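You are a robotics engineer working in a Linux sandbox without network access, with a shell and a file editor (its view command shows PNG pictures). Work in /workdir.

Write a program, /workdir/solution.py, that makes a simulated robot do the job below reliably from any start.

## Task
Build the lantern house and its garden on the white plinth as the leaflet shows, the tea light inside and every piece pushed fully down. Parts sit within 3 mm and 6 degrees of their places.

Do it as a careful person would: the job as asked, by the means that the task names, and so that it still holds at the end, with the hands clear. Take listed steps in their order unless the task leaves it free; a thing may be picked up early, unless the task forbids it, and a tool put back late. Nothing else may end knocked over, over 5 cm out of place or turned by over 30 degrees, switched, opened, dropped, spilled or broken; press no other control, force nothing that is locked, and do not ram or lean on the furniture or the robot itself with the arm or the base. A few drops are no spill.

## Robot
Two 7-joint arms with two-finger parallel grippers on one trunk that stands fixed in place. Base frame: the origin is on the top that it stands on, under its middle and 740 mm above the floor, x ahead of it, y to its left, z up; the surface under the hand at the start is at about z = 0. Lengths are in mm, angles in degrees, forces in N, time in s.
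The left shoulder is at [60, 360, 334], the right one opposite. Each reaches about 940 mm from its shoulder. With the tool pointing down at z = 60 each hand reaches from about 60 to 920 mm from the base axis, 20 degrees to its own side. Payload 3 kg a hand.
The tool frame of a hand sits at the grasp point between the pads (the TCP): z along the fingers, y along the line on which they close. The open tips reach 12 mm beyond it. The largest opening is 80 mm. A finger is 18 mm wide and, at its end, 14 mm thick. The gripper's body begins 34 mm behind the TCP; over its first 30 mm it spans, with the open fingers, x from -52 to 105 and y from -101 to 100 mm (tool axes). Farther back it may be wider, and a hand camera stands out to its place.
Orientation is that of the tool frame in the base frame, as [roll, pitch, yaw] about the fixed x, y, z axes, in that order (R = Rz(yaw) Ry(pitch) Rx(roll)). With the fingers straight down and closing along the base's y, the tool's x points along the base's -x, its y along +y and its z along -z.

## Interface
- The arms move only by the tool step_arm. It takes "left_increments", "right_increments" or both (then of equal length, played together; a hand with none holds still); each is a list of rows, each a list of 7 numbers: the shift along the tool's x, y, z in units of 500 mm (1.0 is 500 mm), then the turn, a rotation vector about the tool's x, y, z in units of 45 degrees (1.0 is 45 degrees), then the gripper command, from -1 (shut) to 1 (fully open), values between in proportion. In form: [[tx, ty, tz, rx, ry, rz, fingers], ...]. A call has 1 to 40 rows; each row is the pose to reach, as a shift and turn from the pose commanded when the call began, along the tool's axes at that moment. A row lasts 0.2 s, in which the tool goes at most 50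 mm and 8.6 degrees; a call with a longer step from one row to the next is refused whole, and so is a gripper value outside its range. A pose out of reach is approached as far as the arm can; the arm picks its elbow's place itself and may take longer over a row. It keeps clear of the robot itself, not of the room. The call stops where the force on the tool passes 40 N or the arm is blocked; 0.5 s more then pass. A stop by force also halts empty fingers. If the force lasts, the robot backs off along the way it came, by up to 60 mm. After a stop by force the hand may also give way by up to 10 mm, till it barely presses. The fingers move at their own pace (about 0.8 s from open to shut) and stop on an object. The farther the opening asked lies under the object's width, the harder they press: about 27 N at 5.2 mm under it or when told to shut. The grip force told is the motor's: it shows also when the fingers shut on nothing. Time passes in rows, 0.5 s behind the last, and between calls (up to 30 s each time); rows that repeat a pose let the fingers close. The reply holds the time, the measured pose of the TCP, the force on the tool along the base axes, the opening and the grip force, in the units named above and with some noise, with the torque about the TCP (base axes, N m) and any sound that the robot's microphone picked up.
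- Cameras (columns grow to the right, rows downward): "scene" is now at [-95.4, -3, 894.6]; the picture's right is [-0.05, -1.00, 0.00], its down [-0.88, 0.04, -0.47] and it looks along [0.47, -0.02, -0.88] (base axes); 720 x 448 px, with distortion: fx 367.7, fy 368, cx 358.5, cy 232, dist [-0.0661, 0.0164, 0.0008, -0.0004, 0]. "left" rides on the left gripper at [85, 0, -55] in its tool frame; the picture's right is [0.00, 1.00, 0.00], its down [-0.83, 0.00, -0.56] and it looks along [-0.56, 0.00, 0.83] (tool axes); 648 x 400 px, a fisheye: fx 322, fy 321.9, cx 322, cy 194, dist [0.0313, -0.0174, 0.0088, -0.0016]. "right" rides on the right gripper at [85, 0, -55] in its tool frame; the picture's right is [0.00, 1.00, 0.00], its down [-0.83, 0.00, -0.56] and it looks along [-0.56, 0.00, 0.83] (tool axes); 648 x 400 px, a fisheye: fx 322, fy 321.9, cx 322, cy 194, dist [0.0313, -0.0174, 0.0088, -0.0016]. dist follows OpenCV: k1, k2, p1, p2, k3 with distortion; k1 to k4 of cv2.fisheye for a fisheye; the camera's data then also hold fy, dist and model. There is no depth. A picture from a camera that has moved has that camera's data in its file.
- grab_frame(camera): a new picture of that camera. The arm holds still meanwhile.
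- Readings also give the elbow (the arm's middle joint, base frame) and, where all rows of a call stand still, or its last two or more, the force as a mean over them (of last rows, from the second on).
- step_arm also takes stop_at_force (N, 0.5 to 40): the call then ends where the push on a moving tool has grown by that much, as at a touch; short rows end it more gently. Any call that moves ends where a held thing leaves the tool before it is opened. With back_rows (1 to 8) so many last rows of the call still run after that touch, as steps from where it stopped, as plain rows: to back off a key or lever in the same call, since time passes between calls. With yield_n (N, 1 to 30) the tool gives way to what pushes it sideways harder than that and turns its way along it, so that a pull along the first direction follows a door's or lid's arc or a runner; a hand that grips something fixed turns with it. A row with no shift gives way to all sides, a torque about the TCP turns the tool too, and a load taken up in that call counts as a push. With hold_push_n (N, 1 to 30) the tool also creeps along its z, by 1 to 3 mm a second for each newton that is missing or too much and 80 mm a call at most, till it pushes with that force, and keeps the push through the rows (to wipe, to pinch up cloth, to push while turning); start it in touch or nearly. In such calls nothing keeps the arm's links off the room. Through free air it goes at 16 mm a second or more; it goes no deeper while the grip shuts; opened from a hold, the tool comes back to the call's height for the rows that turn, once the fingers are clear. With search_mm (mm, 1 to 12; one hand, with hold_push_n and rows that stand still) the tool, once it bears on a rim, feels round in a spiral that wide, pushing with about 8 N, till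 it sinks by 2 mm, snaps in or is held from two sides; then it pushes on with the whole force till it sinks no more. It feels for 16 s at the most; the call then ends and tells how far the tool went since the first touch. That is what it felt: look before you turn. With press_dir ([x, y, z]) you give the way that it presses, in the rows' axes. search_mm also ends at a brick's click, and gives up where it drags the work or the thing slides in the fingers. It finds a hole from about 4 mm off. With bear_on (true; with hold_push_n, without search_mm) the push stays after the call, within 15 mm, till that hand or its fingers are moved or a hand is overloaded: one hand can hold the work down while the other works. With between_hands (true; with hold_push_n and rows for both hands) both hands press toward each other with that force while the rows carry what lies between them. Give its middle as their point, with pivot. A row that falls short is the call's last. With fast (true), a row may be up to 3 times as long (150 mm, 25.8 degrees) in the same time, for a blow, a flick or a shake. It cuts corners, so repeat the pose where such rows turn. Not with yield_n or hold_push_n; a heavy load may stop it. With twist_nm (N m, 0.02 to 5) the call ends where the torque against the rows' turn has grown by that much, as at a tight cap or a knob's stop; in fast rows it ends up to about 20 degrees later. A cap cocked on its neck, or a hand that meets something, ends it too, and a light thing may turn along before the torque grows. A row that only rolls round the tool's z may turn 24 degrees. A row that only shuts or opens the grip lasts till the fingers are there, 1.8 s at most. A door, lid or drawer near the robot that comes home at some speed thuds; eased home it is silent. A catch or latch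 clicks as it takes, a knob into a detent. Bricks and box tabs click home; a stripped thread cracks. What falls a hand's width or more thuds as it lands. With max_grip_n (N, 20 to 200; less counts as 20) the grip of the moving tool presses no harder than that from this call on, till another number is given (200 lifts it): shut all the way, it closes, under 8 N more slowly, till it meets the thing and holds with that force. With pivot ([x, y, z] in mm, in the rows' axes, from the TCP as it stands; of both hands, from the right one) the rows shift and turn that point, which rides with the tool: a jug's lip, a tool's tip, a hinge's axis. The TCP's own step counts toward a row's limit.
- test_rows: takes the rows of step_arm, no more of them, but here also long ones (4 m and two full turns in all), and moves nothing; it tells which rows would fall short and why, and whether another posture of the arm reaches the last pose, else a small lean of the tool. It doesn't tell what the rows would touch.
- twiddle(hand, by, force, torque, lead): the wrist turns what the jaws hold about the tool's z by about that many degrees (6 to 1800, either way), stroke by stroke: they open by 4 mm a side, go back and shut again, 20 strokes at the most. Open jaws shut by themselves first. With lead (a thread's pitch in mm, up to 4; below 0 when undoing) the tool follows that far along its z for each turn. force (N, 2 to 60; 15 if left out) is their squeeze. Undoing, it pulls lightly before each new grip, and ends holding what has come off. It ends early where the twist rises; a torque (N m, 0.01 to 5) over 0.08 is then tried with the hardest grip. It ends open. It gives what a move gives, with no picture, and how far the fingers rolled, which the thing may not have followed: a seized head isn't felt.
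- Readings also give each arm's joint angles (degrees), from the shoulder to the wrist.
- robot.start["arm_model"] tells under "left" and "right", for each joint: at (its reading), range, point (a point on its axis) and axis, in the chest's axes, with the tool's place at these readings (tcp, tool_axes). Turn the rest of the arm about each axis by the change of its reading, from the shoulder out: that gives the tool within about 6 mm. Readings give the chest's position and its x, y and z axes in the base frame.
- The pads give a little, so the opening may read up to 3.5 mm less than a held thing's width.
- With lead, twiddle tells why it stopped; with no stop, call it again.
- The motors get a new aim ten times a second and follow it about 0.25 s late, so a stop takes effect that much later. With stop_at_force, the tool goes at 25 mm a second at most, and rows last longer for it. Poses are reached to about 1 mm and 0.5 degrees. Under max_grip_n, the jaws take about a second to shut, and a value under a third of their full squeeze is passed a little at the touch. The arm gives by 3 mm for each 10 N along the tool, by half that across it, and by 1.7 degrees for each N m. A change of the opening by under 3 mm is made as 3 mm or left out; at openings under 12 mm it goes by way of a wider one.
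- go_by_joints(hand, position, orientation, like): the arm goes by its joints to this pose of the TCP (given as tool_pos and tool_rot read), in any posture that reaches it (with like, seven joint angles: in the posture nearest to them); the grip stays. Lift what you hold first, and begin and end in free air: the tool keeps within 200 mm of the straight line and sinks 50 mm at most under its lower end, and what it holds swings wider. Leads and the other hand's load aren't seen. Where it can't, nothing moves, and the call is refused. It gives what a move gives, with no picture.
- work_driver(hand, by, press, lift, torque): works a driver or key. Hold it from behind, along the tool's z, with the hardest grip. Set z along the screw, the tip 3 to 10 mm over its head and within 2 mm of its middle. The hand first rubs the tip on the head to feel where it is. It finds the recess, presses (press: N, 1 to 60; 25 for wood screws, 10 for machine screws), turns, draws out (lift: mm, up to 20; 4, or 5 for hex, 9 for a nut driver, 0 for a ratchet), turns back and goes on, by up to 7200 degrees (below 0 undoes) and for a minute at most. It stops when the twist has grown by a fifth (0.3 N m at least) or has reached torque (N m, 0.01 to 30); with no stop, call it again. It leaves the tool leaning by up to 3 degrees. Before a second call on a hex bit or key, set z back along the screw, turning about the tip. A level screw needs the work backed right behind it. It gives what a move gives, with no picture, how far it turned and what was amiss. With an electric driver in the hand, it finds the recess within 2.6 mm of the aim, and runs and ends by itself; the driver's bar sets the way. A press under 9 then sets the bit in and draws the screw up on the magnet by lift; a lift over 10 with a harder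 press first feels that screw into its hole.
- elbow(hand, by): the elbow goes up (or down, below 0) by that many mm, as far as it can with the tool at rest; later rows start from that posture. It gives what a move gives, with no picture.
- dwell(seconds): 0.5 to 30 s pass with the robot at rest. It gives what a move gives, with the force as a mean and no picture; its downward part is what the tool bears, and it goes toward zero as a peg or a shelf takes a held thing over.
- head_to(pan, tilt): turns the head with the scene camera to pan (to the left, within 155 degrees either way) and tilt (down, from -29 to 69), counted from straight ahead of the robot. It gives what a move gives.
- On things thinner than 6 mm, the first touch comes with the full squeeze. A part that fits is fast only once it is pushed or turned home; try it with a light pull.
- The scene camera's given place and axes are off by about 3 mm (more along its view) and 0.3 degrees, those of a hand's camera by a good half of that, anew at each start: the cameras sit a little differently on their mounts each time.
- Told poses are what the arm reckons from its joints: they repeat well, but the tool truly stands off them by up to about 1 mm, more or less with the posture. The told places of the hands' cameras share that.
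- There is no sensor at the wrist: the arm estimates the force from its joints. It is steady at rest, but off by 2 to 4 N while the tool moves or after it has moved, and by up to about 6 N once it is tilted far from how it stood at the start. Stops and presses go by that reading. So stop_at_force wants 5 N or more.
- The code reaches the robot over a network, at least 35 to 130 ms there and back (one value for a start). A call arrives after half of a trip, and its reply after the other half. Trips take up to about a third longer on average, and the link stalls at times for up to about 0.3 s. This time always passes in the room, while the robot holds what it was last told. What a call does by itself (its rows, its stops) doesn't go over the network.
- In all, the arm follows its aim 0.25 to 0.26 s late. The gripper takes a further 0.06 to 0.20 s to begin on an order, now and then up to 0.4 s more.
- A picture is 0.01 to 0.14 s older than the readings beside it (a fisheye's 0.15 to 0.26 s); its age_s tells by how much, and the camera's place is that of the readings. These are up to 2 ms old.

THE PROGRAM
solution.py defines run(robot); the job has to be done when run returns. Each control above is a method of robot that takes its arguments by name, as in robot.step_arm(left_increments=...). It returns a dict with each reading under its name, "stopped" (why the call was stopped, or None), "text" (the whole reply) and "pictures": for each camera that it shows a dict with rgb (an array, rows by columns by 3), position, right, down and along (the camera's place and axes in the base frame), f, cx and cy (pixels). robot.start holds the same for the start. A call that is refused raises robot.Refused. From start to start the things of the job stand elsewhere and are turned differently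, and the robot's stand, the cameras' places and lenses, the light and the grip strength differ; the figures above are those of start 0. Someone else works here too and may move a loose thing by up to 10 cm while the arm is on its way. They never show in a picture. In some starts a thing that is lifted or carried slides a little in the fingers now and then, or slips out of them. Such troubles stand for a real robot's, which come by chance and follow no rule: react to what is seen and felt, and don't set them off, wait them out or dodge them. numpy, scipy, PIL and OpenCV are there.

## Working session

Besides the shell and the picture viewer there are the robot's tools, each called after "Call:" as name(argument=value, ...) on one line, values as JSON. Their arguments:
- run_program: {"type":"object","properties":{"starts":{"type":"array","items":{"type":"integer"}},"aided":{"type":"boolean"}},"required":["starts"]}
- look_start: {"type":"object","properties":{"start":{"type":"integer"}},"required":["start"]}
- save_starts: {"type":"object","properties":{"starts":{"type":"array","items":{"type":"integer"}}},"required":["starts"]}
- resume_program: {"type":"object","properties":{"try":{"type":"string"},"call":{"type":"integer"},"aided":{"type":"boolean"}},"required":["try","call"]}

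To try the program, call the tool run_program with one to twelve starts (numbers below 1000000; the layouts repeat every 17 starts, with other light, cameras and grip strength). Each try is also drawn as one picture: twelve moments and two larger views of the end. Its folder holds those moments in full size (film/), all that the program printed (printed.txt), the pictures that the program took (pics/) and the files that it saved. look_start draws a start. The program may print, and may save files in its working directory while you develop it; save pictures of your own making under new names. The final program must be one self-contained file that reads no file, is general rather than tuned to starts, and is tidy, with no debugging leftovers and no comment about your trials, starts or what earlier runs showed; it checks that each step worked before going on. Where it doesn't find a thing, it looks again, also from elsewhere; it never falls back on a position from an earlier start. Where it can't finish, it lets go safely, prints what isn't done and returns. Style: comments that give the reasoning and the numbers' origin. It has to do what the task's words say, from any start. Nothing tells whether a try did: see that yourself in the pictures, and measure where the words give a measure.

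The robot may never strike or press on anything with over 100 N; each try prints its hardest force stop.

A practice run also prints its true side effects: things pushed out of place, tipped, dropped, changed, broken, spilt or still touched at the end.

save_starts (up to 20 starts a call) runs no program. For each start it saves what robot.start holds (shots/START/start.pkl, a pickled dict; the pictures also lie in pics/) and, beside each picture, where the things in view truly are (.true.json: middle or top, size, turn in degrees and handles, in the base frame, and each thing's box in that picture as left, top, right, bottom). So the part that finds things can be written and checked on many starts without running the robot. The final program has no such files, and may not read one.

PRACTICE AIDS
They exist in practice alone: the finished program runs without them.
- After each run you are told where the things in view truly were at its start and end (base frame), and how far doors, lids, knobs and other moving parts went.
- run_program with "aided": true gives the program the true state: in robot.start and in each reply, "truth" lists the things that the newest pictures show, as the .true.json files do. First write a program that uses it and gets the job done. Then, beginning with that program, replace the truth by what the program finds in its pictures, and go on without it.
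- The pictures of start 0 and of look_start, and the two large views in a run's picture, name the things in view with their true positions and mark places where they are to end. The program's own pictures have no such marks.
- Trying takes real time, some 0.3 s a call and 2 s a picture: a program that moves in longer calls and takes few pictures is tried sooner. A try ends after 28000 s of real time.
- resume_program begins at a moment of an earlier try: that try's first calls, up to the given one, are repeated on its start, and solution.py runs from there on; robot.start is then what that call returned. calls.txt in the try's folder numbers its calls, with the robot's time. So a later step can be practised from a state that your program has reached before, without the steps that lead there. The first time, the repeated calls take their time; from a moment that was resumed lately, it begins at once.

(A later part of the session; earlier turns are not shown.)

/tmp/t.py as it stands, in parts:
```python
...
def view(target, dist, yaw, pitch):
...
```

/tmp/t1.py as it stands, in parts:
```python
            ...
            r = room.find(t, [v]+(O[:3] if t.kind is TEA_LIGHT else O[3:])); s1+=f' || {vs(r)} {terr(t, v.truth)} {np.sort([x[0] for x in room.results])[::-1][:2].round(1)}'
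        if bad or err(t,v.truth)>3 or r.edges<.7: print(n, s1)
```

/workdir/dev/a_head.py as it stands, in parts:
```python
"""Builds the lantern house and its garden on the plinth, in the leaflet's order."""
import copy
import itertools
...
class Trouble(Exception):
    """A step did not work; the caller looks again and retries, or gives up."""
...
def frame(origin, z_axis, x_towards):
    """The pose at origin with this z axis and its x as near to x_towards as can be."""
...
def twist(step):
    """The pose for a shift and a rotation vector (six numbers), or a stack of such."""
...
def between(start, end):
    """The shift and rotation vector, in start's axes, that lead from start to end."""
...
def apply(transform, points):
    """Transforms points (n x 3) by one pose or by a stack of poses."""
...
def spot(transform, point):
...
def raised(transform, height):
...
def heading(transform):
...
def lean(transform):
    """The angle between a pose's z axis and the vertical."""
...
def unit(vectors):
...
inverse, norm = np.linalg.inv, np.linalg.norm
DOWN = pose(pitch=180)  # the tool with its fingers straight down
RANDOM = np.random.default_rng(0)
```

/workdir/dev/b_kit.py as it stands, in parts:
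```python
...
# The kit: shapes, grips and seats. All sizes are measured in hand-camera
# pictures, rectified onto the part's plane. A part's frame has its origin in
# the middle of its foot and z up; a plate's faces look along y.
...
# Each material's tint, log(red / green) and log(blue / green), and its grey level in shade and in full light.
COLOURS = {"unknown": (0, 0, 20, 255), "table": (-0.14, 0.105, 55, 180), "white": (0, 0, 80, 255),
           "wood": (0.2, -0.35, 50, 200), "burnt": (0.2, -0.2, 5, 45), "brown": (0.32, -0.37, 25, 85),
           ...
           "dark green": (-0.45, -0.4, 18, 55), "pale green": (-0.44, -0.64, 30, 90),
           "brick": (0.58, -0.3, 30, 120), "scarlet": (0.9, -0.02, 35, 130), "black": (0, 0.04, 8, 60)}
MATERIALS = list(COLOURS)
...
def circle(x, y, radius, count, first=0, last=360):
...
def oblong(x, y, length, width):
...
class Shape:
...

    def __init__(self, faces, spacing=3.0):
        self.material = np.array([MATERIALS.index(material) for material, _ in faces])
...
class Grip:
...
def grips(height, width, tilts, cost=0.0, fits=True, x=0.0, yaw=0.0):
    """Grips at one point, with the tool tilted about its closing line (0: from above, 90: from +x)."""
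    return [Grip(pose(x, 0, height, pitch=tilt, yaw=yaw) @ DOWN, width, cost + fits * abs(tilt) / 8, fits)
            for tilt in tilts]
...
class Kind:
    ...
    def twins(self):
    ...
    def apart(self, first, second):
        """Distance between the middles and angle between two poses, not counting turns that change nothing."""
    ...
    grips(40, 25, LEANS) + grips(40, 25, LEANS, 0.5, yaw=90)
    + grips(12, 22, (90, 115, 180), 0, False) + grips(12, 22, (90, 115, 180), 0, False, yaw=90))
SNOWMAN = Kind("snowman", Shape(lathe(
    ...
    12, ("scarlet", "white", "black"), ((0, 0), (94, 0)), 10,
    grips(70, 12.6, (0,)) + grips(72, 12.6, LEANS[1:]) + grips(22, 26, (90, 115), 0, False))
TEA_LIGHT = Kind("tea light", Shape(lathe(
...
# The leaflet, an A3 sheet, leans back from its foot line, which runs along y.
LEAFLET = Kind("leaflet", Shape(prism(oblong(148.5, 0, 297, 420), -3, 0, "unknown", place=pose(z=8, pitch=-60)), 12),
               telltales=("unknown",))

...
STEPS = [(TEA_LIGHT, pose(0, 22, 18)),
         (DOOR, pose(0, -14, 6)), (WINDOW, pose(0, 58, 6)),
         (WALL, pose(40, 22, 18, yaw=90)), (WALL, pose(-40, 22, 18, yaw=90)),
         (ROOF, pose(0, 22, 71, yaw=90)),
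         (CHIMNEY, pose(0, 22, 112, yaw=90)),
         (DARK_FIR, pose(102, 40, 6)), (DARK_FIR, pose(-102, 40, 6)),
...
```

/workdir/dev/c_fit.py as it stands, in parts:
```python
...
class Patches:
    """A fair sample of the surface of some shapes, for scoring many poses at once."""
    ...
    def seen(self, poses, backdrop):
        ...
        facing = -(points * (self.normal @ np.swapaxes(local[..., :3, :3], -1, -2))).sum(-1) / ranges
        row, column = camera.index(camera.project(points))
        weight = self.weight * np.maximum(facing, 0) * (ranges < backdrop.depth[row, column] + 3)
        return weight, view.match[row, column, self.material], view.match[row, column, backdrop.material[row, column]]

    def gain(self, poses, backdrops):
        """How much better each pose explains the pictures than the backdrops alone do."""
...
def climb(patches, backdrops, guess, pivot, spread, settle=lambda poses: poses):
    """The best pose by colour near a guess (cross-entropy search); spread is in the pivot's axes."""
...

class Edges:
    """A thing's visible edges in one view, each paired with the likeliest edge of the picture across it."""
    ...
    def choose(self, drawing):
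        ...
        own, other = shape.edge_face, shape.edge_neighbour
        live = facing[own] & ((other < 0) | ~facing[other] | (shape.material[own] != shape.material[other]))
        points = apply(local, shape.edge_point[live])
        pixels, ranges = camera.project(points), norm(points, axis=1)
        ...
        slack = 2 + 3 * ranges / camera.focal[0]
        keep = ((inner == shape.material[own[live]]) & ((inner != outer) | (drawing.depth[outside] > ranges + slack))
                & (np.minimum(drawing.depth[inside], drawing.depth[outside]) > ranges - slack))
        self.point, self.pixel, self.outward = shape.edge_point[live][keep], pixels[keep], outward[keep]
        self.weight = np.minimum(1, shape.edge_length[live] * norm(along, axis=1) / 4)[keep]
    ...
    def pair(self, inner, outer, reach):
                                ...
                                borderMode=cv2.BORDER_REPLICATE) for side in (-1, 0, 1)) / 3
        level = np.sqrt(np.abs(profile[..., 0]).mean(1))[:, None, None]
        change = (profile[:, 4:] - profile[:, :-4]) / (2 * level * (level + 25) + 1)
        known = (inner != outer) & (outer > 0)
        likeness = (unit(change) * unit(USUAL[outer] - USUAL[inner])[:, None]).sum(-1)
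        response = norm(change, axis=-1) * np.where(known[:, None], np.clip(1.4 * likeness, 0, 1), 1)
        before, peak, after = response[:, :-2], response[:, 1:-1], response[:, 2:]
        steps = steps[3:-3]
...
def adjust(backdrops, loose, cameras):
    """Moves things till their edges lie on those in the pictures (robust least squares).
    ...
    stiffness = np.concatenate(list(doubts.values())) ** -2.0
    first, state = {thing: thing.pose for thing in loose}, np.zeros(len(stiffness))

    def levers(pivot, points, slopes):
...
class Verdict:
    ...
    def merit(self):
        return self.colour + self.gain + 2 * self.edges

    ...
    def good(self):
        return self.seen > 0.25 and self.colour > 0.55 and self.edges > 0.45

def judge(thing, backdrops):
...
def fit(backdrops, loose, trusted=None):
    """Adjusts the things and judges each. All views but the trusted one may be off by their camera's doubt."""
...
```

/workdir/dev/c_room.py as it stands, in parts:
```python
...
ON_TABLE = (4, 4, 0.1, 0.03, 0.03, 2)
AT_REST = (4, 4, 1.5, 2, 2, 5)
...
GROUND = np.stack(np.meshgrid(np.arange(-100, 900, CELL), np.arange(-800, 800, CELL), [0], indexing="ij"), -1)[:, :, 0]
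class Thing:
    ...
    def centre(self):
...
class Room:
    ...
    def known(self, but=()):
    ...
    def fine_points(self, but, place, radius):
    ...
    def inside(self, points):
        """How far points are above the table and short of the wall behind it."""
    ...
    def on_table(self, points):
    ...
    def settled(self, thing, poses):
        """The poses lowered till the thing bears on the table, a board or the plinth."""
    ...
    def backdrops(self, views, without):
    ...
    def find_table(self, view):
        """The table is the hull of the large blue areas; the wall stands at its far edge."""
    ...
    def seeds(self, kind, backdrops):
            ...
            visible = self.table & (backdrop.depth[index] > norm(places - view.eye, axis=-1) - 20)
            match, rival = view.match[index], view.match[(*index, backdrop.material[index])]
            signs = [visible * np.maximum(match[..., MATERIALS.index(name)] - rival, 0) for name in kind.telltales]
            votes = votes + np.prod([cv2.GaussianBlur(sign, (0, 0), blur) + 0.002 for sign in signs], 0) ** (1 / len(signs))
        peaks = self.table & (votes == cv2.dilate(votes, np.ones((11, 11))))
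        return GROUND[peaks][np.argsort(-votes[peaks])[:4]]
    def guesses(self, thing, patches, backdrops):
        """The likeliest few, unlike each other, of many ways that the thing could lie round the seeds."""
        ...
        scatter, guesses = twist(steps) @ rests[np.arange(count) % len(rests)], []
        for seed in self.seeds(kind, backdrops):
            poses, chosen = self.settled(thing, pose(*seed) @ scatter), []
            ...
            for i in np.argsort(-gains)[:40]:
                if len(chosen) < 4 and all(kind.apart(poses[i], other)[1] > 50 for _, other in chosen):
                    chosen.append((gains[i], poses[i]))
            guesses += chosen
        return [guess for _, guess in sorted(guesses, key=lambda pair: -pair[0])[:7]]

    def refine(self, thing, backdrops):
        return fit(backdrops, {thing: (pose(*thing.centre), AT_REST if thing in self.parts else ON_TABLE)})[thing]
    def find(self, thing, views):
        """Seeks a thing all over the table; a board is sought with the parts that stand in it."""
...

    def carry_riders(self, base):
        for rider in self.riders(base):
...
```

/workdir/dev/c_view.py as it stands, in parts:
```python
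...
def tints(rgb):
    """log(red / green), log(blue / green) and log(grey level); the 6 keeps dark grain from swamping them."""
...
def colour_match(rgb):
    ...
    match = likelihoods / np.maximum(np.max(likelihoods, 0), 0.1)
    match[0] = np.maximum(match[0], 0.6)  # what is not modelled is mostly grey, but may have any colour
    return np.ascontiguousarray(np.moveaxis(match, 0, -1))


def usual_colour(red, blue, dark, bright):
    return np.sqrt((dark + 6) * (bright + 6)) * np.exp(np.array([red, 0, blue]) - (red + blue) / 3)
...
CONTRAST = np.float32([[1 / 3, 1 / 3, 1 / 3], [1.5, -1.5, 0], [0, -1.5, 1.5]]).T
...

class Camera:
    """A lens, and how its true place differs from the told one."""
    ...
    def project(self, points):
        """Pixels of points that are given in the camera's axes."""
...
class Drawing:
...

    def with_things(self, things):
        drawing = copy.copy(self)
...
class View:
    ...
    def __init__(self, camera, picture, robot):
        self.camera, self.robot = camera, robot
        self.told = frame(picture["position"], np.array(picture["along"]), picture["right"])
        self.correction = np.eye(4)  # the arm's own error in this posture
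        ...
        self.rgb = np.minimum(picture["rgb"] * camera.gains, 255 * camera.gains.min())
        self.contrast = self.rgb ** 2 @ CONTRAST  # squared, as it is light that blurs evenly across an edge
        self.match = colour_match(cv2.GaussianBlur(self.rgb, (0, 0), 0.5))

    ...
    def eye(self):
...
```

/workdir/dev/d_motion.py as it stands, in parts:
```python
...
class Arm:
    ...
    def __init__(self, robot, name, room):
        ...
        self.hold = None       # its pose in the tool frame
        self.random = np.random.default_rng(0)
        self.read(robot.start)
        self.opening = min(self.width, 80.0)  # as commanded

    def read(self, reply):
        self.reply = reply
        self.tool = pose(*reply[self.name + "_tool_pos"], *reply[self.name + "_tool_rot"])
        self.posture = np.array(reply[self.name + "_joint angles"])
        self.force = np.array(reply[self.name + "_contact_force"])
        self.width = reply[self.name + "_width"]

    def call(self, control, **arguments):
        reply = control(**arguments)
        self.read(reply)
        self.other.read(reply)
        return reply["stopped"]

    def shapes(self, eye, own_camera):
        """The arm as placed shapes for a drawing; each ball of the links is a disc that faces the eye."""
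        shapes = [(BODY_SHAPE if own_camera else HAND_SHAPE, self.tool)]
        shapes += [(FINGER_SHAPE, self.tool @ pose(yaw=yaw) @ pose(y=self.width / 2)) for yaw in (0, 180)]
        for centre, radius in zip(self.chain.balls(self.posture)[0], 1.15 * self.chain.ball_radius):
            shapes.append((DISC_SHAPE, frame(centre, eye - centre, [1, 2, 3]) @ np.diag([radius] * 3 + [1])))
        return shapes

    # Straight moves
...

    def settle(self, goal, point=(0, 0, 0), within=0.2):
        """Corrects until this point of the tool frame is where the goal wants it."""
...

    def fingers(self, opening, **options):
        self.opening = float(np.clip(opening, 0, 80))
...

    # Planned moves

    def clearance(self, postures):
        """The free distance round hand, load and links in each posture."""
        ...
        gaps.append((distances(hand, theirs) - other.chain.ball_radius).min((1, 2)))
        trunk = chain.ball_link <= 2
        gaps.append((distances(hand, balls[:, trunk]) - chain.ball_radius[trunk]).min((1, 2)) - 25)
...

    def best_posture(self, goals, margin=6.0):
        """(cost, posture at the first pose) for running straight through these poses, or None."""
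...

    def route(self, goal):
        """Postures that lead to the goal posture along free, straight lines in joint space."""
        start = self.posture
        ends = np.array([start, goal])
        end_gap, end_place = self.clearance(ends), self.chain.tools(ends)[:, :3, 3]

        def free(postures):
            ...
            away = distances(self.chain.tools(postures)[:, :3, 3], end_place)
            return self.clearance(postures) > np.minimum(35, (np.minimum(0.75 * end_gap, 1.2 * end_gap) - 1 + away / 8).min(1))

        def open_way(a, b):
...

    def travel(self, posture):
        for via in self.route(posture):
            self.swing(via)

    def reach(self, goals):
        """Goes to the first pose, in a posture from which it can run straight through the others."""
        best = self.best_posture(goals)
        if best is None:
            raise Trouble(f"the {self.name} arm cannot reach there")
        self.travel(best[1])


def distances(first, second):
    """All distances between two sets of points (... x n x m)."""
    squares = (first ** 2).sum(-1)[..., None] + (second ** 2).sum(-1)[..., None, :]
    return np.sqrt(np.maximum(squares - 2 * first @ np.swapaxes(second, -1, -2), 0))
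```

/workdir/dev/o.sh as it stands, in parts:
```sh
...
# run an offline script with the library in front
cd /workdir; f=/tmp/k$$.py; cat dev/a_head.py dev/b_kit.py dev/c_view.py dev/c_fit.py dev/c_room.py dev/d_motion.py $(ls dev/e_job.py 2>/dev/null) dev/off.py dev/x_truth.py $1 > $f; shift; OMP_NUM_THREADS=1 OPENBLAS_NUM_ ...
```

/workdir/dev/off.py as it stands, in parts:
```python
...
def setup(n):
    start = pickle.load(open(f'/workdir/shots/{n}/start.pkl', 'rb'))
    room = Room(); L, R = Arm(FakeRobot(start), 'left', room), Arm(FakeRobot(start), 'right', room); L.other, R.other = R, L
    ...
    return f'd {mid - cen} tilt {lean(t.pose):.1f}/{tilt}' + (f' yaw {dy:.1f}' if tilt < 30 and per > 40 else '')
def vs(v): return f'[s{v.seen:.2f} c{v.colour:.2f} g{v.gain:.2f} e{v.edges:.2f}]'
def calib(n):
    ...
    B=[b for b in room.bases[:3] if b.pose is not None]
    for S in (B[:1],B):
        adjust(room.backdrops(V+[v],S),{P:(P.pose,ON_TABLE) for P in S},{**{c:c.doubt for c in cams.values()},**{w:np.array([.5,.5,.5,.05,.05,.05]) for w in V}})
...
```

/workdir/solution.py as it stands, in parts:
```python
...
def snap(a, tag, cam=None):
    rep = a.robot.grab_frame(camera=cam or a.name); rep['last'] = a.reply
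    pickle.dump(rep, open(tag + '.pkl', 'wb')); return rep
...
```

```bash
cd /workdir; python3 - <<'E'
def sub(f,*pairs):
    s=open('/workdir/dev/'+f).read()
    for a,b in pairs:
        assert a in s,(f,a); s=s.replace(a,b)
    open('/workdir/dev/'+f,'w').write(s)
sub('b_kit.py',('''COLOURS = {"unknown": (0, 0, 20, 255), "table"''','''# The first two, what is not modelled and the leaflet's print, are mostly grey but may show any colour.
COLOURS = {"unknown": (0, 0, 20, 255), "print": (0, 0, 120, 255),
           "table"'''),('-3, 0, "unknown", place=pose(z=8','-3, 0, "print", place=pose(z=8'),('telltales=("unknown",)','telltales=("print",)'))
sub('c_view.py',('''    match[0] = np.maximum(match[0], 0.6)  # what is not modelled is mostly grey, but may have any colour
''',''),('''    def with_things(''','''    def match(self, index):
        """How well the drawing explains the picture's colour at these pixels."""
        material = self.material[index]
        return np.maximum(self.view.match[(*index, material)], 0.6 * (material < 2))

    def with_things('''))
sub('c_fit.py',('''        row, column = camera.index(camera.project(points))
        weight = self.weight * np.maximum(facing, 0) * (ranges < backdrop.depth[row, column] + 3)
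        return weight, view.match[row, column, self.material], view.match[row, column, backdrop.material[row, column]]
''','''        index = camera.index(camera.project(points))
        weight = self.weight * np.maximum(facing, 0) * (ranges < backdrop.depth[index] + 3)
        return weight, view.match[(*index, self.material)], backdrop.match(index)
'''),('(outer > 0)','(outer >= 2)'),('''    first, state = {thing: thing.pose for thing in loose}, np.zeros(len(stiffness))
''','''    first = {thing: thing.pose for thing in loose}
    state = np.concatenate([np.zeros(6 * len(loose))] + [between(np.eye(4), key.correction) for key in cameras])
'''))
sub('c_room.py',('view.match[(*index, backdrop.material[index])]','backdrop.match(index)'))
E
cat > dev/sub.py <<'E'
def sub(f,*pairs):
    s=open('/workdir/dev/'+f).read()
    for a,b in pairs:
        assert a in s,(f,a); s=s.replace(a,b)
    open('/workdir/dev/'+f,'w').write(s)
def cut(f,start,end,new):
    s=open('/workdir/dev/'+f).read(); a=s.index(start); b=s.index(end,a) if end else len(s)
    open('/workdir/dev/'+f,'w').write(s[:a]+new+s[b:])
E
cp /tmp/t1.py dev/t_find.py
dev/o.sh /tmp/t1.py 1 4 6 7 > /tmp/o1 & dev/o.sh /tmp/t1.py 9 10 15 16 > /tmp/o2; wait; cat /tmp/o1 /tmp/o2 | sed -E 's/  +/ /g' | head -24
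```

```text
1 house p [s0.59 c1.00 g0.97 e0.93] 5.5
1 garden [s0.78 c0.82 g0.79 e0.96] 6.1
1 leaflet [s1.00 c0.92 g0.41 e0.86] 6.6
1 tea lig [s0.93 c0.42 g0.31 e0.38] 99.0 || [s0.93 c0.70 g0.55 e0.83] d [-0.95 -0.74 1.75] tilt 22.8/19 [3.6 3.1]
4 house p [s0.64 c0.98 g0.94 e0.93] 4.0
4 garden [s0.65 c0.77 g0.75 e0.92] 6.9
4 leaflet [s1.00 c0.91 g0.41 e0.97] 6.8
4 snowman [s0.72 c0.73 g0.56 e0.29] 99.0 || [s0.75 c0.56 g0.38 e0.75] d [ 0.76 -0.09 -0.12] tilt 0.4/0 [2.7 0.7]
4 chimney [s0.72 c0.93 g0.89 e0.81] 18.7 || [s0.81 c0.88 g0.82 e0.77] d [0.54 0.4 1.67] tilt 80.2/88 [4.1 3.5]
6 house p [s0.54 c0.98 g0.94 e0.94] 5.5
6 garden [s0.79 c0.78 g0.75 e0.91] 5.6
6 leaflet [s1.00 c0.91 g0.44 e0.79] 8.5
6 snowman [s0.89 c0.70 g0.48 e0.17] 99.0 || [s0.76 c0.49 g0.22 e0.84] none [2.4 1.5]
6 tea lig [s0.89 c1.00 g0.93 e0.26] 99.0 || [s0.92 c0.99 g0.59 e0.41] none [3.1 3.1]
7 house p [s0.66 c0.97 g0.94 e0.97] 6.1
7 garden [s0.69 c0.78 g0.76 e0.88] 5.9
7 leaflet [s1.00 c0.90 g0.37 e0.98] 7.1
7 snowman [s0.47 c0.50 g0.14 e0.73] 99.0 || [s0.73 c0.62 g0.42 e0.73] d [-1.16 -0.92 -0.46] tilt 0.5/0 [2.8 0.6]
7 tea lig [s0.80 c0.83 g0.73 e0.82] 4.4 || [s0.91 c0.81 g0.65 e0.59] d [-1.62 -2.69 3.63] tilt 14.9/0 [3. 2.3]
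9 house p [s0.48 c0.97 g0.92 e0.93] 9.2
9 garden [s0.83 c0.81 g0.79 e0.94] 3.9
9 leaflet [s1.00 c0.90 g0.36 e0.76] 7.8
9 tea lig [s0.82 c1.00 g0.93 e0.24] 99.0 || [s0.94 c0.76 g0.50 e0.90] d [-0.37 -0.49 -1. ] tilt 2.4/0 [3.5 2.9]
10 house p [s0.68 c0.99 g0.97 e0.94] 4.5
```

```bash
cd /workdir; sed -i 's/for S in (B\[:1\],B):/for S in (B[:1],B[:1]):/' dev/off.py; cat >> dev/off.py <<'E'
PAL=np.array([(128,128,128),(255,255,255),(100,170,220),(255,255,255),(220,180,120),(60,30,0),(140,80,30),(200,0,0),(0,0,255),(255,255,0),(0,90,0),(0,220,0),(255,120,80),(255,0,120),(0,0,0)],np.uint8)[:,::-1]
def closeup(v, room, t, size=320):
    c=v.project(t.centre[None])[0]; r=t.shape.radius*v.camera.focal[0]/norm(t.centre-v.eye)*1.15; k=size/2/r
    M=np.array([[k,0,size/2-k*c[0]],[0,k,size/2-k*c[1]]])
    im=cv2.warpAffine(np.clip(255*(v.rgb/255)**0.7,0,255).astype(np.uint8)[...,::-1],M,(size,size),flags=cv2.INTER_CUBIC)
    d=Drawing(v,room,room.known()); e=Edges(t,d,2)
    for p,o,cl in zip(e.pixel,e.offset,e.clarity):
        cv2.circle(im,tuple(np.int32((M@[*p,1]).round()).tolist()),1,(0,255,0) if cl>.5 and abs(o)<1 else (255,0,255),-1)
    m=v.match.copy(); m[...,:2]=0
    lab=(PAL[m.argmax(-1)]*m.max(-1)[...,None]+(1-m.max(-1)[...,None])*128).astype(np.uint8)
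    return im, cv2.warpAffine(lab,M,(size,size),flags=cv2.INTER_NEAREST)
E
cat > /tmp/t4.py <<'E'
ims=[]
for n in [7]:
    room, arms, cams, v, V = calib(n)
    O=[getview(f, arms, cams) for f in sorted(glob.glob(f'runs/015_start{n}/[lr][012].pkl'))]
    for t in room.bases[1:]: room.find(t,[v])
    for t in room.parts[-4:]: room.find(t,[v]+O+V)
    for t in room.parts[-3:]:
        W=sorted(O+V,key=lambda w:-judge(t,room.backdrops([w],[t])).seen**3/norm(w.eye-t.centre))[:2]
        ims+=[np.vstack(closeup(w,room,t)) for w in W]; print(terr(t,v.truth))
cv2.imwrite('/tmp/a.png', np.hstack(ims))
E
dev/o.sh /tmp/t4.py
```

```text
d [-0.54 -0.42 -0.57] tilt 0.5/0
d [-0.95 -0.04  0.69] tilt 3.8/0 yaw -0.0
d [-0.09 -1.02  1.69] tilt 3.5/0
```

View /tmp/a.png

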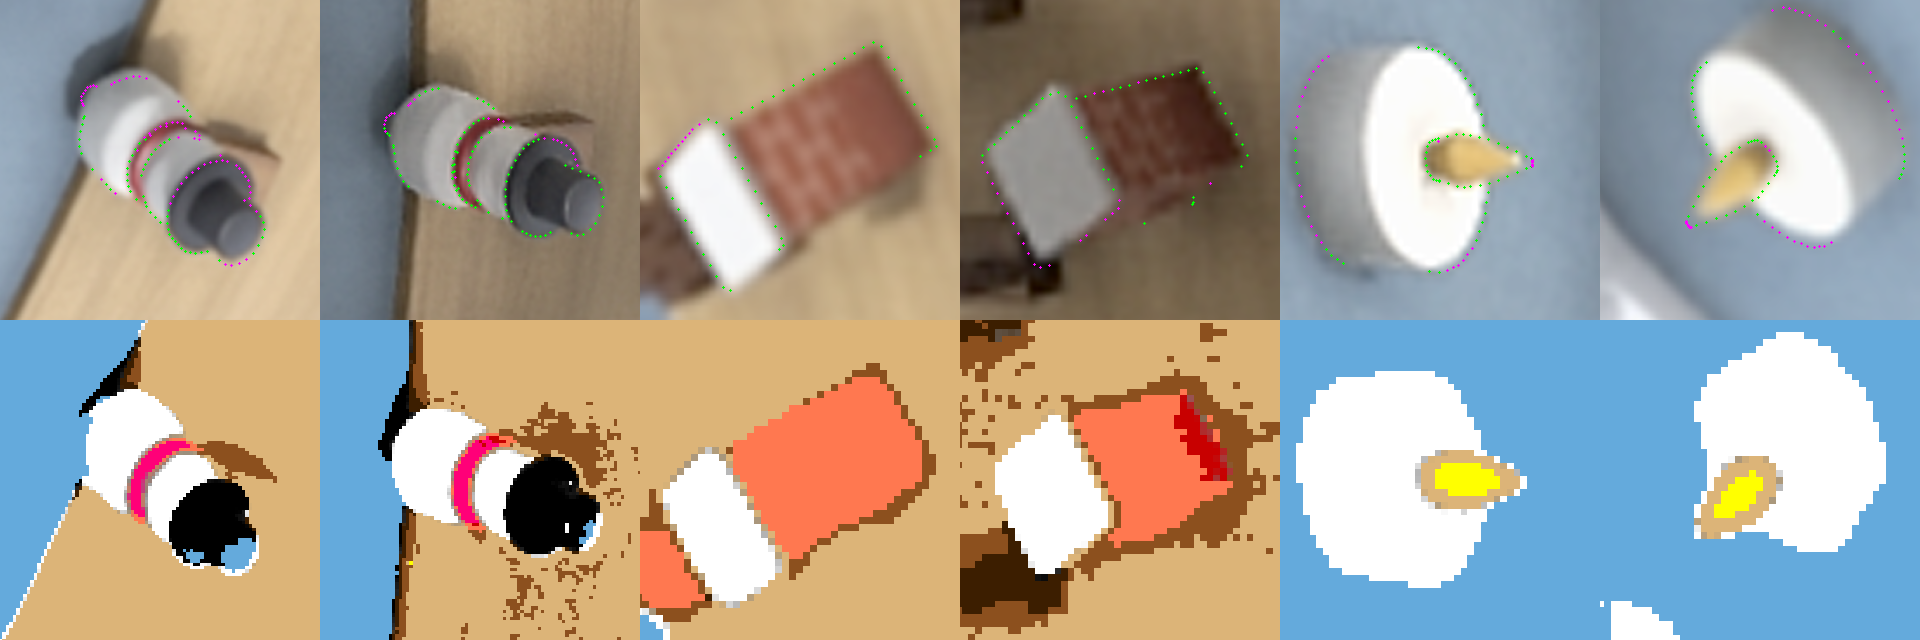

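```bash
cd /workdir; PYTHONPATH=dev python3 - <<'E'
from sub import *
cut('c_view.py','def usual_colour','class Camera','''TINT = np.array([colour[:2] for colour in COLOURS.values()])
LEVEL = np.array([np.log(np.add(colour[2:], 6)).mean() for colour in COLOURS.values()])


''')
sub('c_view.py',('''        self.contrast = self.rgb ** 2 @ CONTRAST  # squared, as it is light that blurs evenly across an edge
''','''        # Light (about the square of the grey level) blurs evenly across an edge, so edges are sought in it.
        self.contrast = np.dstack([(self.rgb @ np.float32([0.3, 0.59, 0.11])) ** 2, *tints(self.rgb)[:2]])
'''))
sub('b_kit.py',('"black": (0, 0.04, 8, 60)','"black": (-0.02, 0.05, 8, 75)'))
cut('c_fit.py','        level = np.sqrt(np.abs(profile','        before, peak, after = response','''        response = edge_response(profile, inner, outer)
''')
sub('c_fit.py',('''class Edges:''','''def edge_response(profile, inner, outer):
    """Along profiles of light and tint, how much each step looks like one from the inner to the outer material."""
    level = np.sqrt(np.abs(profile[..., 0]).mean(1, keepdims=True))
    change = profile[:, 4:] - profile[:, :-4]
    light, tint = change[..., 0] / (2 * level * (level + 25) + 1), change[..., 1:] * (level / (level + 25))[..., None]
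    known = (outer >= 2)[:, None]
    due_level, due_tint = (LEVEL[outer] - LEVEL[inner])[:, None], (TINT[outer] - TINT[inner])[:, None]
    # Shade can make either side the darker one, unless the materials' levels lie far apart.
    by_level = known & (np.abs(due_level) > 1.2)
    by_tint = known & ~by_level & (norm(due_tint, axis=-1) > 0.12)
    light = np.where(by_level & (light * due_level < 0), 0, light)
    toward = (tint * unit(due_tint)).sum(-1)
    agreement = np.where(by_tint, np.clip(0.5 + 4 * toward / (norm(due_tint, axis=-1) + 0.01), 0.15, 1), 1)
    # The cameras blur colour more than light, so its say is capped.
    tint = np.where(known, np.maximum(toward, 0) * by_tint, 0.7 * norm(tint, axis=-1))
    return np.hypot(light, 0.15 * np.tanh(tint / 0.1)) * agreement


class Edges:'''),
('''        live = facing[own] & ((other < 0) | ~facing[other] | (shape.material[own] != shape.material[other]))
''','''        crease = (other > own) & facing[other] & ((shape.normal[own] * shape.normal[other]).sum(1) < 0.4)
        live = facing[own] & (crease | (other < 0) | ~facing[other] | (shape.material[own] != shape.material[other]))
'''),
('''        keep = ((inner == shape.material[own[live]]) & ((inner != outer) | (drawing.depth[outside] > ranges + slack))
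''','''        keep = ((inner == shape.material[own[live]])
                & ((inner != outer) | crease[live] | (drawing.depth[outside] > ranges + slack))
'''),
('self.colour > 0.55 and self.edges > 0.45','self.colour > 0.4 and self.edges > 0.55'),
('self.colour + self.gain + 2 * self.edges','self.colour + self.gain + 4 * self.edges'))
E
sed -i 's/err(t,v.truth)>3 or/err(t,v.truth)>(9 if t is room.leaflet else 3) or/' /tmp/t1.py
dev/o.sh /tmp/t1.py 1 4 6 7 > /tmp/o1 & dev/o.sh /tmp/t1.py 9 10 15 16 > /tmp/o2; wait; cat /tmp/o1 /tmp/o2 | sed -E 's/  +/ /g' | head -24
```

```text
1 garden [s0.80 c0.82 g0.80 e0.86] 3.0
1 tea lig [s0.88 c0.26 g0.20 e0.50] 99.0 || [s0.93 c0.70 g0.49 e0.84] d [-0.94 -0.46 0.66] tilt 20.0/19 [5.2 4. ]
4 garden [s0.69 c0.78 g0.76 e0.83] 3.5
4 leaflet [s1.00 c0.91 g0.39 e0.78] 16.9
4 tea lig [s0.95 c0.75 g0.57 e0.89] 6.1 || [s0.93 c0.64 g0.45 e0.72] d [-1.6 -1.78 1.98] tilt 28.7/19 [4.2 3.8]
6 snowman [s0.88 c0.70 g0.49 e0.27] 99.0 || [s0.77 c0.50 g0.24 e0.82] d [-0.94 -0.55 -0.82] tilt 0.2/0 [4. 2.3]
6 tea lig [s0.91 c1.00 g0.93 e0.15] 99.0 || [s0.88 c0.99 g0.67 e0.37] none [4. 3.9]
7 tea lig [s0.80 c0.82 g0.71 e0.82] 3.7 || [s0.90 c0.77 g0.55 e0.77] d [ 1.33 -1.31 3.59] tilt 7.7/0 [4.8 3.7]
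9 garden [s0.86 c0.80 g0.79 e0.84] 3.6
9 tea lig [s0.90 c0.83 g0.65 e0.45] 99.0 || [s0.93 c0.76 g0.47 e0.92] d [-0.69 -0.23 -1.23] tilt 1.0/0 [5.3 3.8]
10 snowman [s0.83 c0.74 g-0.03 e0.50] 99.0 || [s0.73 c0.61 g0.37 e0.77] d [-0.2 1.89 -1.19] tilt 0.5/0 [4.2 1.7]
10 chimney [s0.48 c0.90 g0.89 e0.68] 27.1 || [s0.73 c0.85 g0.79 e0.85] d [-0.57 1.55 -0.55] tilt 89.1/88 [6. 5.]
10 tea lig [s0.78 c0.72 g0.52 e0.85] 0.2 || [s0.90 c0.98 g0.66 e0.45] none [4. 3.8]
15 snowman [s0.42 c0.39 g0.04 e0.74] 99.0 || [s0.79 c0.59 g0.32 e0.79] d [-1.45 -0.37 0.26] tilt 1.1/0 [4.3 2.6]
15 tea lig [s0.89 c1.00 g0.95 e0.14] 99.0 || [s0.94 c0.71 g0.23 e0.90] d [-1.76 -0.24 -0.33] tilt 1.5/0 [4.8 0.7]
16 chimney [s0.51 c0.90 g0.88 e0.70] 19.4 || [s0.71 c0.86 g0.81 e0.88] d [-1.1 -0.15 -0.31] tilt 88.2/88 [6.1 5. ]
```

```bash
cd /workdir; PYTHONPATH=dev python3 - <<'E'
from sub import *
sub('c_room.py',('''            votes = votes + np.prod([cv2.GaussianBlur(sign, (0, 0), blur) + 0.002 for sign in signs], 0) ** (1 / len(signs))
''','''            # A patch of the kind's size counts, a much wider one does not.
            blobs = [cv2.GaussianBlur(sign, (0, 0), blur) - cv2.GaussianBlur(sign, (0, 0), 2.5 * blur) for sign in signs]
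            votes = votes + np.prod(np.maximum(blobs, 0) + 0.002, 0) ** (1 / len(signs))
'''),
('for seed in self.seeds(kind, backdrops):','for seed, share in zip(self.seeds(kind, backdrops), (4, 2, 2, 1)):'),
('''                if len(chosen) < 4 and all(kind.apart(poses[i], other)[1] > 50 for _, other in chosen):
                    chosen.append((gains[i], poses[i]))
''','''                if len(chosen) < share and all(kind.apart(poses[i], other)[1] > 50 for other in chosen):
                    chosen.append(poses[i])
'''),
('return [guess for _, guess in sorted(guesses, key=lambda pair: -pair[0])[:7]]','return guesses'))
cut('c_room.py','    def refine','    def carry_riders','''    def locate(self, thing, views, anywhere):
        """Measures a thing near its last place, or anywhere on the table. Its pose is kept if it is not found."""
        riders, last = self.riders(thing), thing.pose
        backdrops = self.backdrops(views, [thing] + riders)
        shapes = [(thing.shape, np.eye(4))] + [(rider.shape, rider.place) for rider in riders]
        patches, results = Patches(shapes, 450), []

        def consider(guess):
            thing.pose = guess
            self.carry_riders(thing)
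            doubt = AT_REST if thing in self.parts else ON_TABLE
            verdict = fit([backdrop.with_things(riders) for backdrop in backdrops],
                          {thing: (pose(*thing.centre), doubt)})[thing]
            results.append((verdict.merit + 10 * patches.gain(thing.pose, backdrops) / len(views), verdict, thing.pose))
            results.sort(key=lambda result: (not result[1].good, -result[0]))

        if anywhere:
            # A small part may lie tilted over a board's edge.
            tilt, shift = 12 * (thing.shape.radius < 45) + 2 * (thing in self.parts), 3 + thing.shape.radius / 15
            for guess in self.guesses(thing, Patches(shapes, 160), backdrops):
                consider(climb(patches, backdrops, guess, pose(*spot(guess, thing.shape.centre)),
                               (shift, shift, 0, tilt, tilt, 12), lambda poses: self.settled(thing, poses)))
        if last is not None:
            consider(last if thing in self.parts else pose(*last[:2, 3], yaw=heading(last)))
            if results[0][1].edges < 0.75:
                consider(climb(patches, backdrops, last, pose(*spot(last, thing.shape.centre)), (5, 5, 0, 0, 0, 3)))
        if anywhere and results and thing.kind.turns <= 2:  # the plinth and the chimney look much alike when turned
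            consider(results[0][2] @ pose(yaw=180 / thing.kind.turns))
        self.results = results  # DEV
        found = bool(results) and results[0][1].good
        thing.pose = results[0][2] if found else last
        self.carry_riders(thing)
        return found

    def update(self, thing, views):
        """Follows a thing that is no longer where it was; it counts as lost if these views do not show it."""
        if thing.pose is not None:
            verdict = judge(thing, self.backdrops(views, [thing]))
            if verdict.seen < 0.35 or verdict.edges > 0.5:
                return
        if not self.locate(thing, views, anywhere=True):
            thing.pose = None
            self.carry_riders(thing)

''')
sub('b_kit.py',('''Grip(pose(x, 0, height, pitch=tilt, yaw=yaw) @ DOWN, width, cost + fits * abs(tilt) / 8, fits)''','''Grip(pose(yaw=yaw) @ pose(x, 0, height, pitch=tilt) @ DOWN, width, cost + fits * abs(tilt) / 8, fits)'''),
('''    + grips(12, 22, (90, 115, 180), 0, False) + grips(12, 22, (90, 115, 180), 0, False, yaw=90))''','''    + [grip for x in (5, 10) for yaw in (0, 90) for grip in grips(12, 22, (90, 115, 180), x / 5, False, x, yaw)])'''),
('grips(22, 26, (90, 115), 0, False))','[grip for x in (4, 8) for grip in grips(22, 26, (90, 115, 65), x / 4, False, x)])'))
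sub('a_head.py',('import copy','import contextlib\nimport copy'))
cut('d_motion.py','    def settle(','    def fingers','')
sub('d_motion.py',('''        self.random = np.random.default_rng(0)
''','''        self.claims = []       # postures that it is about to take
'''),('self.random','RANDOM'),
('''        self.width = reply[self.name + "_width"]
''','''        self.width = reply[self.name + "_width"]
        if self.load is not None:
            self.load.pose = self.tool @ self.hold

    @contextlib.contextmanager
    def supposing(self, **changes):
        """Plans made within take the arm to be in another state."""
        if "posture" in changes:
            changes["tool"] = self.chain.tools(changes["posture"])[0]
        before = {name: getattr(self, name) for name in changes}
        vars(self).update(changes)
        try:
            yield
        finally:
            vars(self).update(before)
'''),
('''  # as commanded
''','''  # as commanded
        camera = robot.start["pictures"][name]
        self.mount = inverse(self.tool) @ frame(camera["position"], np.array(camera["along"]), camera["right"])
        # Parked, the arm hides next to nothing of the table from the scene camera.
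        self.parked = self.chain.solve(pose(380, 470 * self.side, 400, yaw=15 * self.side) @ DOWN,
                                       np.array([[0.0, -10, 0, 125, 0, 60, 0]]), 40)[0][0]
'''))
cut('d_motion.py','    def clearance(','        trunk = chain.ball_link <= 2','''    def obstacles(self):
        """Points on the room's things and the other hand, and the other arm's balls with their radii."""
        other = self.other
        postures = np.array([other.posture] + other.claims)
        points = np.vstack([self.room.points(), *apply(other.chain.tools(postures), other.outline())])
        return cKDTree(points), np.vstack(other.chain.balls(postures)), np.tile(other.chain.ball_radius, len(postures))

    def hand_gap(self, tools, obstacles):
        """The free distance round the hand and its load in each pose."""
        tree, balls, radii = obstacles
        hand = apply(tools, self.outline())
        return np.min([tree.query(hand, distance_upper_bound=60)[0], self.room.inside(hand),
                       (distances(hand, balls) - radii).min(2)], (0, 2))

    def link_gap(self, postures, obstacles):
        """The free distance round the links behind the hand in each posture."""
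        tree, theirs, radii = obstacles
        moving = self.chain.ball_link >= 2
        balls = self.chain.balls(postures)[:, moving]
        near = np.min([tree.query(balls, distance_upper_bound=130)[0], self.room.inside(balls),
                       (distances(balls, theirs) - radii).min(2)], 0)
        return (near - self.chain.ball_radius[moving]).min(1)

    def clearance(self, postures, obstacles):
        """The free distance round all of the arm in each posture, from itself too."""
        chain = self.chain
        tools, balls = chain.tools(postures), chain.balls(postures)
        hand = apply(tools, self.outline())
        gaps = [self.hand_gap(tools, obstacles), self.link_gap(postures, obstacles)]
''')
cut('d_motion.py','    def best_posture(','    def route','''    def way_in(self, goals):
        """These poses, led in from straight above, from where the hand and its load have 28 mm of room."""
        above = np.array([raised(goals[0], height) for height in range(0, 181, 20)])
        gaps = self.hand_gap(above, self.obstacles())
        top = np.argmax(gaps >= min(28, gaps.max() - 3))
        return list(above[top:0:-3]) + goals

    def best_posture(self, goals, margin=6.0):
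        """(cost, posture at the first pose) for running straight through these poses; the cost may be endless."""
        chain, obstacles = self.chain, self.obstacles()
        reach = goals[-1][:3, 3] - chain.point[0]
        seeds = [np.degrees(np.arctan2(reach[1], reach[0])) * chain.axis[0, 2], 10, 0, 125, 0, 50, -45]
        seeds = seeds + RANDOM.normal(size=(48, 7)) * [45, 30, 45, 20, 55, 25, 90]
        seeds[0] = self.posture
        # The last pose is the tightest, so the postures are found there and followed back.
        postures, reached = chain.solve(goals[-1], np.clip(seeds, chain.low, chain.high), 30)
        postures, costs = postures[reached], np.zeros(reached.sum())
        for goal in goals[::-1]:
            if len(postures):
                before = postures
                postures, free = chain.solve(goal, postures, 8)
                costs = np.maximum(costs, chain.strain(postures) + np.abs(postures - before).max(1) / 60)
                free &= self.link_gap(postures, obstacles) > 15
                if goal is goals[0]:
                    free &= self.clearance(postures, obstacles) > margin
                postures, costs = postures[free], costs[free]
        if len(postures) == 0:
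            return np.inf, None
        costs += np.abs(postures - self.posture).max(1) / 150
        return costs.min(), postures[costs.argmin()]

''')
sub('d_motion.py',('''        start = self.posture
        ends =''','''        start, obstacles = self.posture, self.obstacles()
        ends ='''),('self.clearance(ends)','self.clearance(ends, obstacles)'),
('''            return self.clearance(postures) > np.minimum(35, (np.minimum(0.75 * end_gap, 1.2 * end_gap) - 1 + away / 8).min(1))
''','''            needed = (np.minimum(0.75 * end_gap, 1.2 * end_gap) - 1 + away / 8).min(1)
            return self.clearance(postures, obstacles) > np.minimum(35, needed)
'''))
cut('d_motion.py','    def travel(','def distances','''    def travel(self, posture):
        if np.abs(posture - self.posture).max() > 0.5:
            for via in self.route(posture):
                self.swing(via)

    def rise(self):
        """Goes straight up out of whatever surrounds the hand."""
        way = self.way_in([self.tool])
        if len(way) > 1:
            self.line(way[0], 15)

    def park(self):
        if apart(self.tool, self.chain.tools(self.parked)[0])[0] > 20:
            self.rise()
            self.travel(self.parked)


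''')
E
cat > dev/e_job.py <<'E'


# ---------------------------------------------------------------------------
# Planning: which arm takes a part, with which grip, and how it sets it in
# ---------------------------------------------------------------------------

STANDOFF = 55  # the hand camera has all of a part in sight from this far before the grip
HOVER = 30     # a part is measured this far above where it could first touch
LET_GO = 10    # how much wider than a part the fingers open to leave it


@dataclass
class Way:
    """A straight run of one hand through some poses, and the posture that it begins in."""
    cost: float = np.inf
    posture: np.ndarray = None
    goals: list = None
    arm: Arm = None
    hold: np.ndarray = None  # the part's pose in the tool frame at the last pose
    width: float = 0.0
    opening: float = 0.0


def cheapest(ways):
    return min(ways, key=lambda way: way.cost, default=Way())


def tightness(points, opening, tools):
    """A cost for how near the hand comes to the points or the table in these poses."""
    boxes = hand_boxes(opening)
    boxes[:2, 1, 2] -= 3  # the ends of the tips may go right down to what a flat part lies on
    gap = min(min(box_gap(boxes, apply(inverse(tool), points)), apply(tool, box_points(boxes, 300))[:, 2].min())
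              for tool in tools)
    return np.inf if gap < 1.5 else max(0, 7 - gap) / 2


def way_to_take(arm, part, grip):
    ways = []
    points = arm.room.fine_points(part, part.centre, 260)
    for twin in part.kind.twins():
        tool = part.pose @ twin @ grip.tool
        if lean(tool @ DOWN) > 55:
            continue
        passed = [tool @ pose(z=-back) for back in (0, 15, 30, STANDOFF)] + [raised(tool, 20), raised(tool, 45)]
        # 10 mm a side forgive any error of measurement; 4 mm still do where there is no room.
        tight, opening = min((tightness(points, grip.width + play, passed) + cost, grip.width + play)
                             for play, cost in ((20, 0), (8, 1)))
        if tight < np.inf:
            with arm.supposing(width=opening):
                goals = arm.way_in([tool @ pose(z=-STANDOFF), tool])
                cost, posture = arm.best_posture(goals)
            ways.append(Way(cost + tight + grip.cost + lean(tool @ DOWN) / 30, posture, goals, arm,
                            inverse(twin @ grip.tool), grip.width, opening))
    return cheapest(ways)


def way_to_seat(arm, part, hold, width, seat):
    ways, seat = [], arm.room.plinth.pose @ seat
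    points = arm.room.fine_points(part, seat[:3, 3], 260)
    for twin in part.kind.twins():
        tool = seat @ twin @ inverse(hold)
        tight = tightness(points, width + LET_GO, [raised(tool, height) for height in (0, 20, 45)])
        if tight < np.inf:
            with arm.supposing(load=part, hold=hold, width=width):
                goals = arm.way_in([raised(tool, part.kind.entry + HOVER), tool])
                cost, posture = arm.best_posture(goals)
            ways.append(Way(cost + tight, posture, goals, arm, hold @ inverse(twin), width))
    return cheapest(ways)


def ways_to_pass(giver, part, hold, width, seat):
    """The giver's way to a meeting in free air, and the taker's way to a grip that fits the seat."""
    taker, best = giver.other, (Way(), Way())
    giver_hand = box_points(np.vstack([hand_boxes(width), hand_boxes(width + LET_GO)[:4]]), 6)
    choices = []
    for grip, twin in itertools.product([grip for grip in part.kind.grips if grip.fits], part.kind.twins()):
        taken = hold @ twin @ grip.tool  # the taker's tool in the giver's frame
        passed = [taken @ pose(z=-back) for back in (0, 25, STANDOFF)] + [raised(taken, 25), raised(taken, STANDOFF)]
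        gap = min(box_gap(hand_boxes(grip.width + 20), apply(inverse(tool), giver_hand)) for tool in passed)
        if gap > 3:
            choices.append((grip.cost + max(0, 12 - gap) / 3, grip, twin, taken))
    for cost, grip, twin, taken in sorted(choices, key=lambda choice: choice[0])[:6]:
        with giver.supposing(posture=giver.parked, load=None):
            cost += way_to_seat(taker, part, inverse(twin @ grip.tool), grip.width, seat).cost
        # Both hands slant down alike toward the meeting, each from its own side.
        across = unit(taken[:3, 2] - [0, 0, 1])
        meeting = frame([0, 0, 0], across, -taken[:3, 2] - [-0.01, 0, 1])
        for yaw, roll in itertools.product((0, 35, -35), (0, 40, -40)):
            if cost + 2 < best[1].cost:
                place = pose(min(380, giver.room.leaflet.pose[0, 3] - 130), 0, 300, yaw=yaw)
                tool = place @ frame([0, 0, 0], np.array([0, giver.side, 0]), [0, 0, 1]) @ pose(yaw=roll) @ inverse(meeting)
                best = min(best, meet(giver, part, hold, width, tool, twin @ grip.tool, grip.width, cost),
                           key=lambda ways: ways[1].cost)
    return best


def meet(giver, part, hold, width, tool, grip, grip_width, cost):
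    taker, goal = giver.other, tool @ hold @ grip
    with giver.supposing(load=part, hold=hold, width=width), taker.supposing(posture=taker.parked, width=grip_width + 20):
        given = Way(*giver.best_posture([tool, tool @ pose(z=-STANDOFF)], 30), [tool], giver)
        if given.cost == np.inf:
            return given, given
        with giver.supposing(posture=given.posture):
            goals = [goal @ pose(z=-STANDOFF - 50), goal @ pose(z=-STANDOFF), goal]
            taking, posture = taker.best_posture(goals, 15)
    return given, Way(cost + given.cost + taking, posture, goals, taker, inverse(grip), grip_width, grip_width + 20)


def plan_pick(arms, part, seat):
    """The best way to take a part: so that it can be seated, or else so that it can be passed on."""
    best = Way()
    for direct in (True, False):
        for grip, arm in itertools.product(sorted(part.kind.grips, key=lambda grip: grip.cost), arms):
            if grip.cost + 1.5 < best.cost and (grip.fits or not direct):
                with arm.other.supposing(posture=arm.other.parked):
                    way = way_to_take(arm, part, grip)
                    if direct and way.cost < best.cost:
                        way.cost += way_to_seat(arm, part, way.hold, way.width, seat).cost
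                if not direct:  # passing a part on is worth it only if all else is very tight
                    way.cost += 12
                    if way.cost + 4 < best.cost:
                        way.cost += ways_to_pass(arm, part, way.hold, way.width, seat)[1].cost
                    else:
                        continue
                best = cheapest([best, way])
    return best


# ---------------------------------------------------------------------------
# Looking
# ---------------------------------------------------------------------------

# The pads fix a part's place across them and its turn against them; it can slide and swing between them.
IN_HAND = (4, 0.6, 4, 0.7, 6, 0.7)


class Eyes:
    def __init__(self, robot, room, arms):
        self.robot, self.room, self.arms = robot, room, arms
        self.cameras = {name: Camera(name, picture) for name, picture in robot.start["pictures"].items()}

    def look(self, *names):
        """Views of these cameras. The wait lets the arms settle and outlasts a picture's age."""
        self.arms[0].call(self.robot.dwell, seconds=0.5)
        views = []
        for name in names:
            picture = self.robot.grab_frame(camera=name)["pictures"][name]
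            robot = [shape for arm in self.arms for shape in arm.shapes(picture["position"], arm.name == name)]
            views.append(View(self.cameras[name], picture, robot + [(MAST_SHAPE, np.eye(4))]))
        return views

    def aim(self, arm, points, ranges, slopes, dislike, thing=None):
        """Brings a hand camera to where it has the points in sight; dislike rates the direction toward it."""
        middle, other = points.mean(0), arm.other
        points = points[::len(points) // 14 + 1]
        screens = cKDTree(np.vstack([self.room.fine_points(thing, middle, 450),
                                     apply(other.tool, box_points(hand_boxes(other.width), 6))]))
        choices = []
        for distance, slope, bearing in itertools.product(ranges, slopes, range(0, 360, 20)):
            toward = pose(pitch=-slope, yaw=bearing)[:3, 0]
            eye = middle + distance * toward
            sight = points[:, None] + unit(eye - points)[:, None] * np.arange(9, distance - 60, 6)[:, None]
            hidden = np.isfinite(screens.query(sight, distance_upper_bound=4.5)[0]).any(1).mean()
            cost = (dislike(toward) + 6 * hidden + distance / 100 + abs(slope - slopes[0]) / 20
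                    + norm(eye[:2] - arm.chain.point[0, :2]) / 500)
            # With the picture upside down the hand is upright, and above the line of sight.
            choices.append((cost, frame(eye, -toward, np.cross(toward, [0, 0, 1])) @ inverse(arm.mount)))
        choices.sort(key=lambda choice: choice[0])
        gaps, best = arm.hand_gap(np.array([tool for _, tool in choices]), arm.obstacles()), Way()
        for (cost, tool), gap in zip(choices, gaps):
            if gap > 30 and cost + 0.6 < best.cost:
                strain, posture = arm.best_posture([tool], 28)
                best = cheapest([best, Way(cost + strain / 2, posture)])
        if best.cost < np.inf:
            arm.travel(best.posture)
        return best.cost < np.inf

    def views_round(self, arm, thing, count, ranges, slopes, dislike=lambda toward: 0):
        """Views of a thing from up to so many sides."""
        views = []
        for _ in range(count):
            taken = [unit((view.eye - thing.centre)[:2]) for view in views]
            if self.aim(arm, apply(thing.pose, thing.shape.sparse), ranges, slopes,
                        lambda toward: dislike(toward) + sum(4 * max(0, unit(toward[:2]) @ old) for old in taken), thing):
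                views += self.look(arm.name)
        return views

    def survey(self):
        """Clears the scene camera's view, finds everything and calibrates the cameras."""
        for arm in self.arms:
            arm.move(raised(arm.tool, max(0, 370 - arm.tool[2, 3])))
        for arm in self.arms:
            arm.travel(arm.parked)
        self.arms[0].call(self.robot.head_to, pan=0, tilt=63)
        scene = self.look("scene")
        self.room.find_table(*scene)
        for base in self.room.bases:
            self.room.update(base, scene)
        self.sweep(self.room.bases, scene)
        self.room.floor = 120.0  # the loose parts are not known yet, but none is taller
        self.calibrate(scene)
        self.refresh()
        self.room.floor = 0.0

    def calibrate(self, views):
        """The plinth, seen from all round, tells how each camera sits on its mount."""
        plinth = self.room.plinth
        for arm in self.arms:
            views = views + self.views_round(arm, plinth, 3, (270, 310), (56, 66))
            arm.park()
        doubts = {camera: camera.doubt for camera in self.cameras.values()}
        doubts.update({view: np.array([0.5, 0.5, 0.5, 0.05, 0.05, 0.05]) for view in views})
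        self.room.locate(plinth, views[1:], anywhere=False)
        for _ in range(2):
            adjust(self.room.backdrops(views, [plinth]), {plinth: (plinth.pose, ON_TABLE)}, doubts)
        if not judge(plinth, self.room.backdrops(views, [plinth])).good:
            for camera in self.cameras.values():
                camera.correction = np.eye(4)
            raise Trouble("the views of the plinth do not agree")
        for camera in self.cameras.values():
            camera.doubt = np.array([1, 1, 1, 0.1, 0.1, 0.1]) * (0.8 if camera.fisheye else 2)
        for base in self.room.bases[1:]:
            self.room.locate(base, views[:1], anywhere=False)

    def refresh(self):
        """Checks from above that all is where it was, and seeks what is not."""
        for arm in self.arms:
            arm.park()
        scene = self.look("scene")
        things = self.room.bases + [part for part in self.room.parts if part.base is None and not part.held]
        for thing in things:
            self.room.update(thing, scene)
        self.sweep(things, scene)

    def sweep(self, things, views):
        """Looks over the table with the hand cameras, spot by spot, while any of these things is lost."""
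        for x, y in ((200, 330), (420, -300), (420, 300), (200, -330), (380, 30), (160, -30), (560, -430), (560, 430)):
            lost = [thing for thing in things if thing.pose is None]
            if not lost:
                return
            arm, near = self.arms[y < 0], list(views)
            for side in (1, -1):
                if self.aim(arm, np.array([[x, y, 30.0]]), (330, 420), (66, 78), lambda toward: 8 * side * toward[1]):
                    near += self.look(arm.name)
            arm.park()
            for thing in lost:
                self.room.update(thing, near)
        for base in self.room.bases:
            if base.pose is None:
                raise Trouble(f"the {base.name} is not to be seen")

    def examine(self, part):
        """Measures a part from close by: in its holder from before its face, else from two sides."""
        room, normal = self.room, part.pose[:3, 1]
        for arm in sorted(self.arms, key=lambda arm: -arm.side * part.centre[1]):
            arm.other.park()
            if part.base is None:
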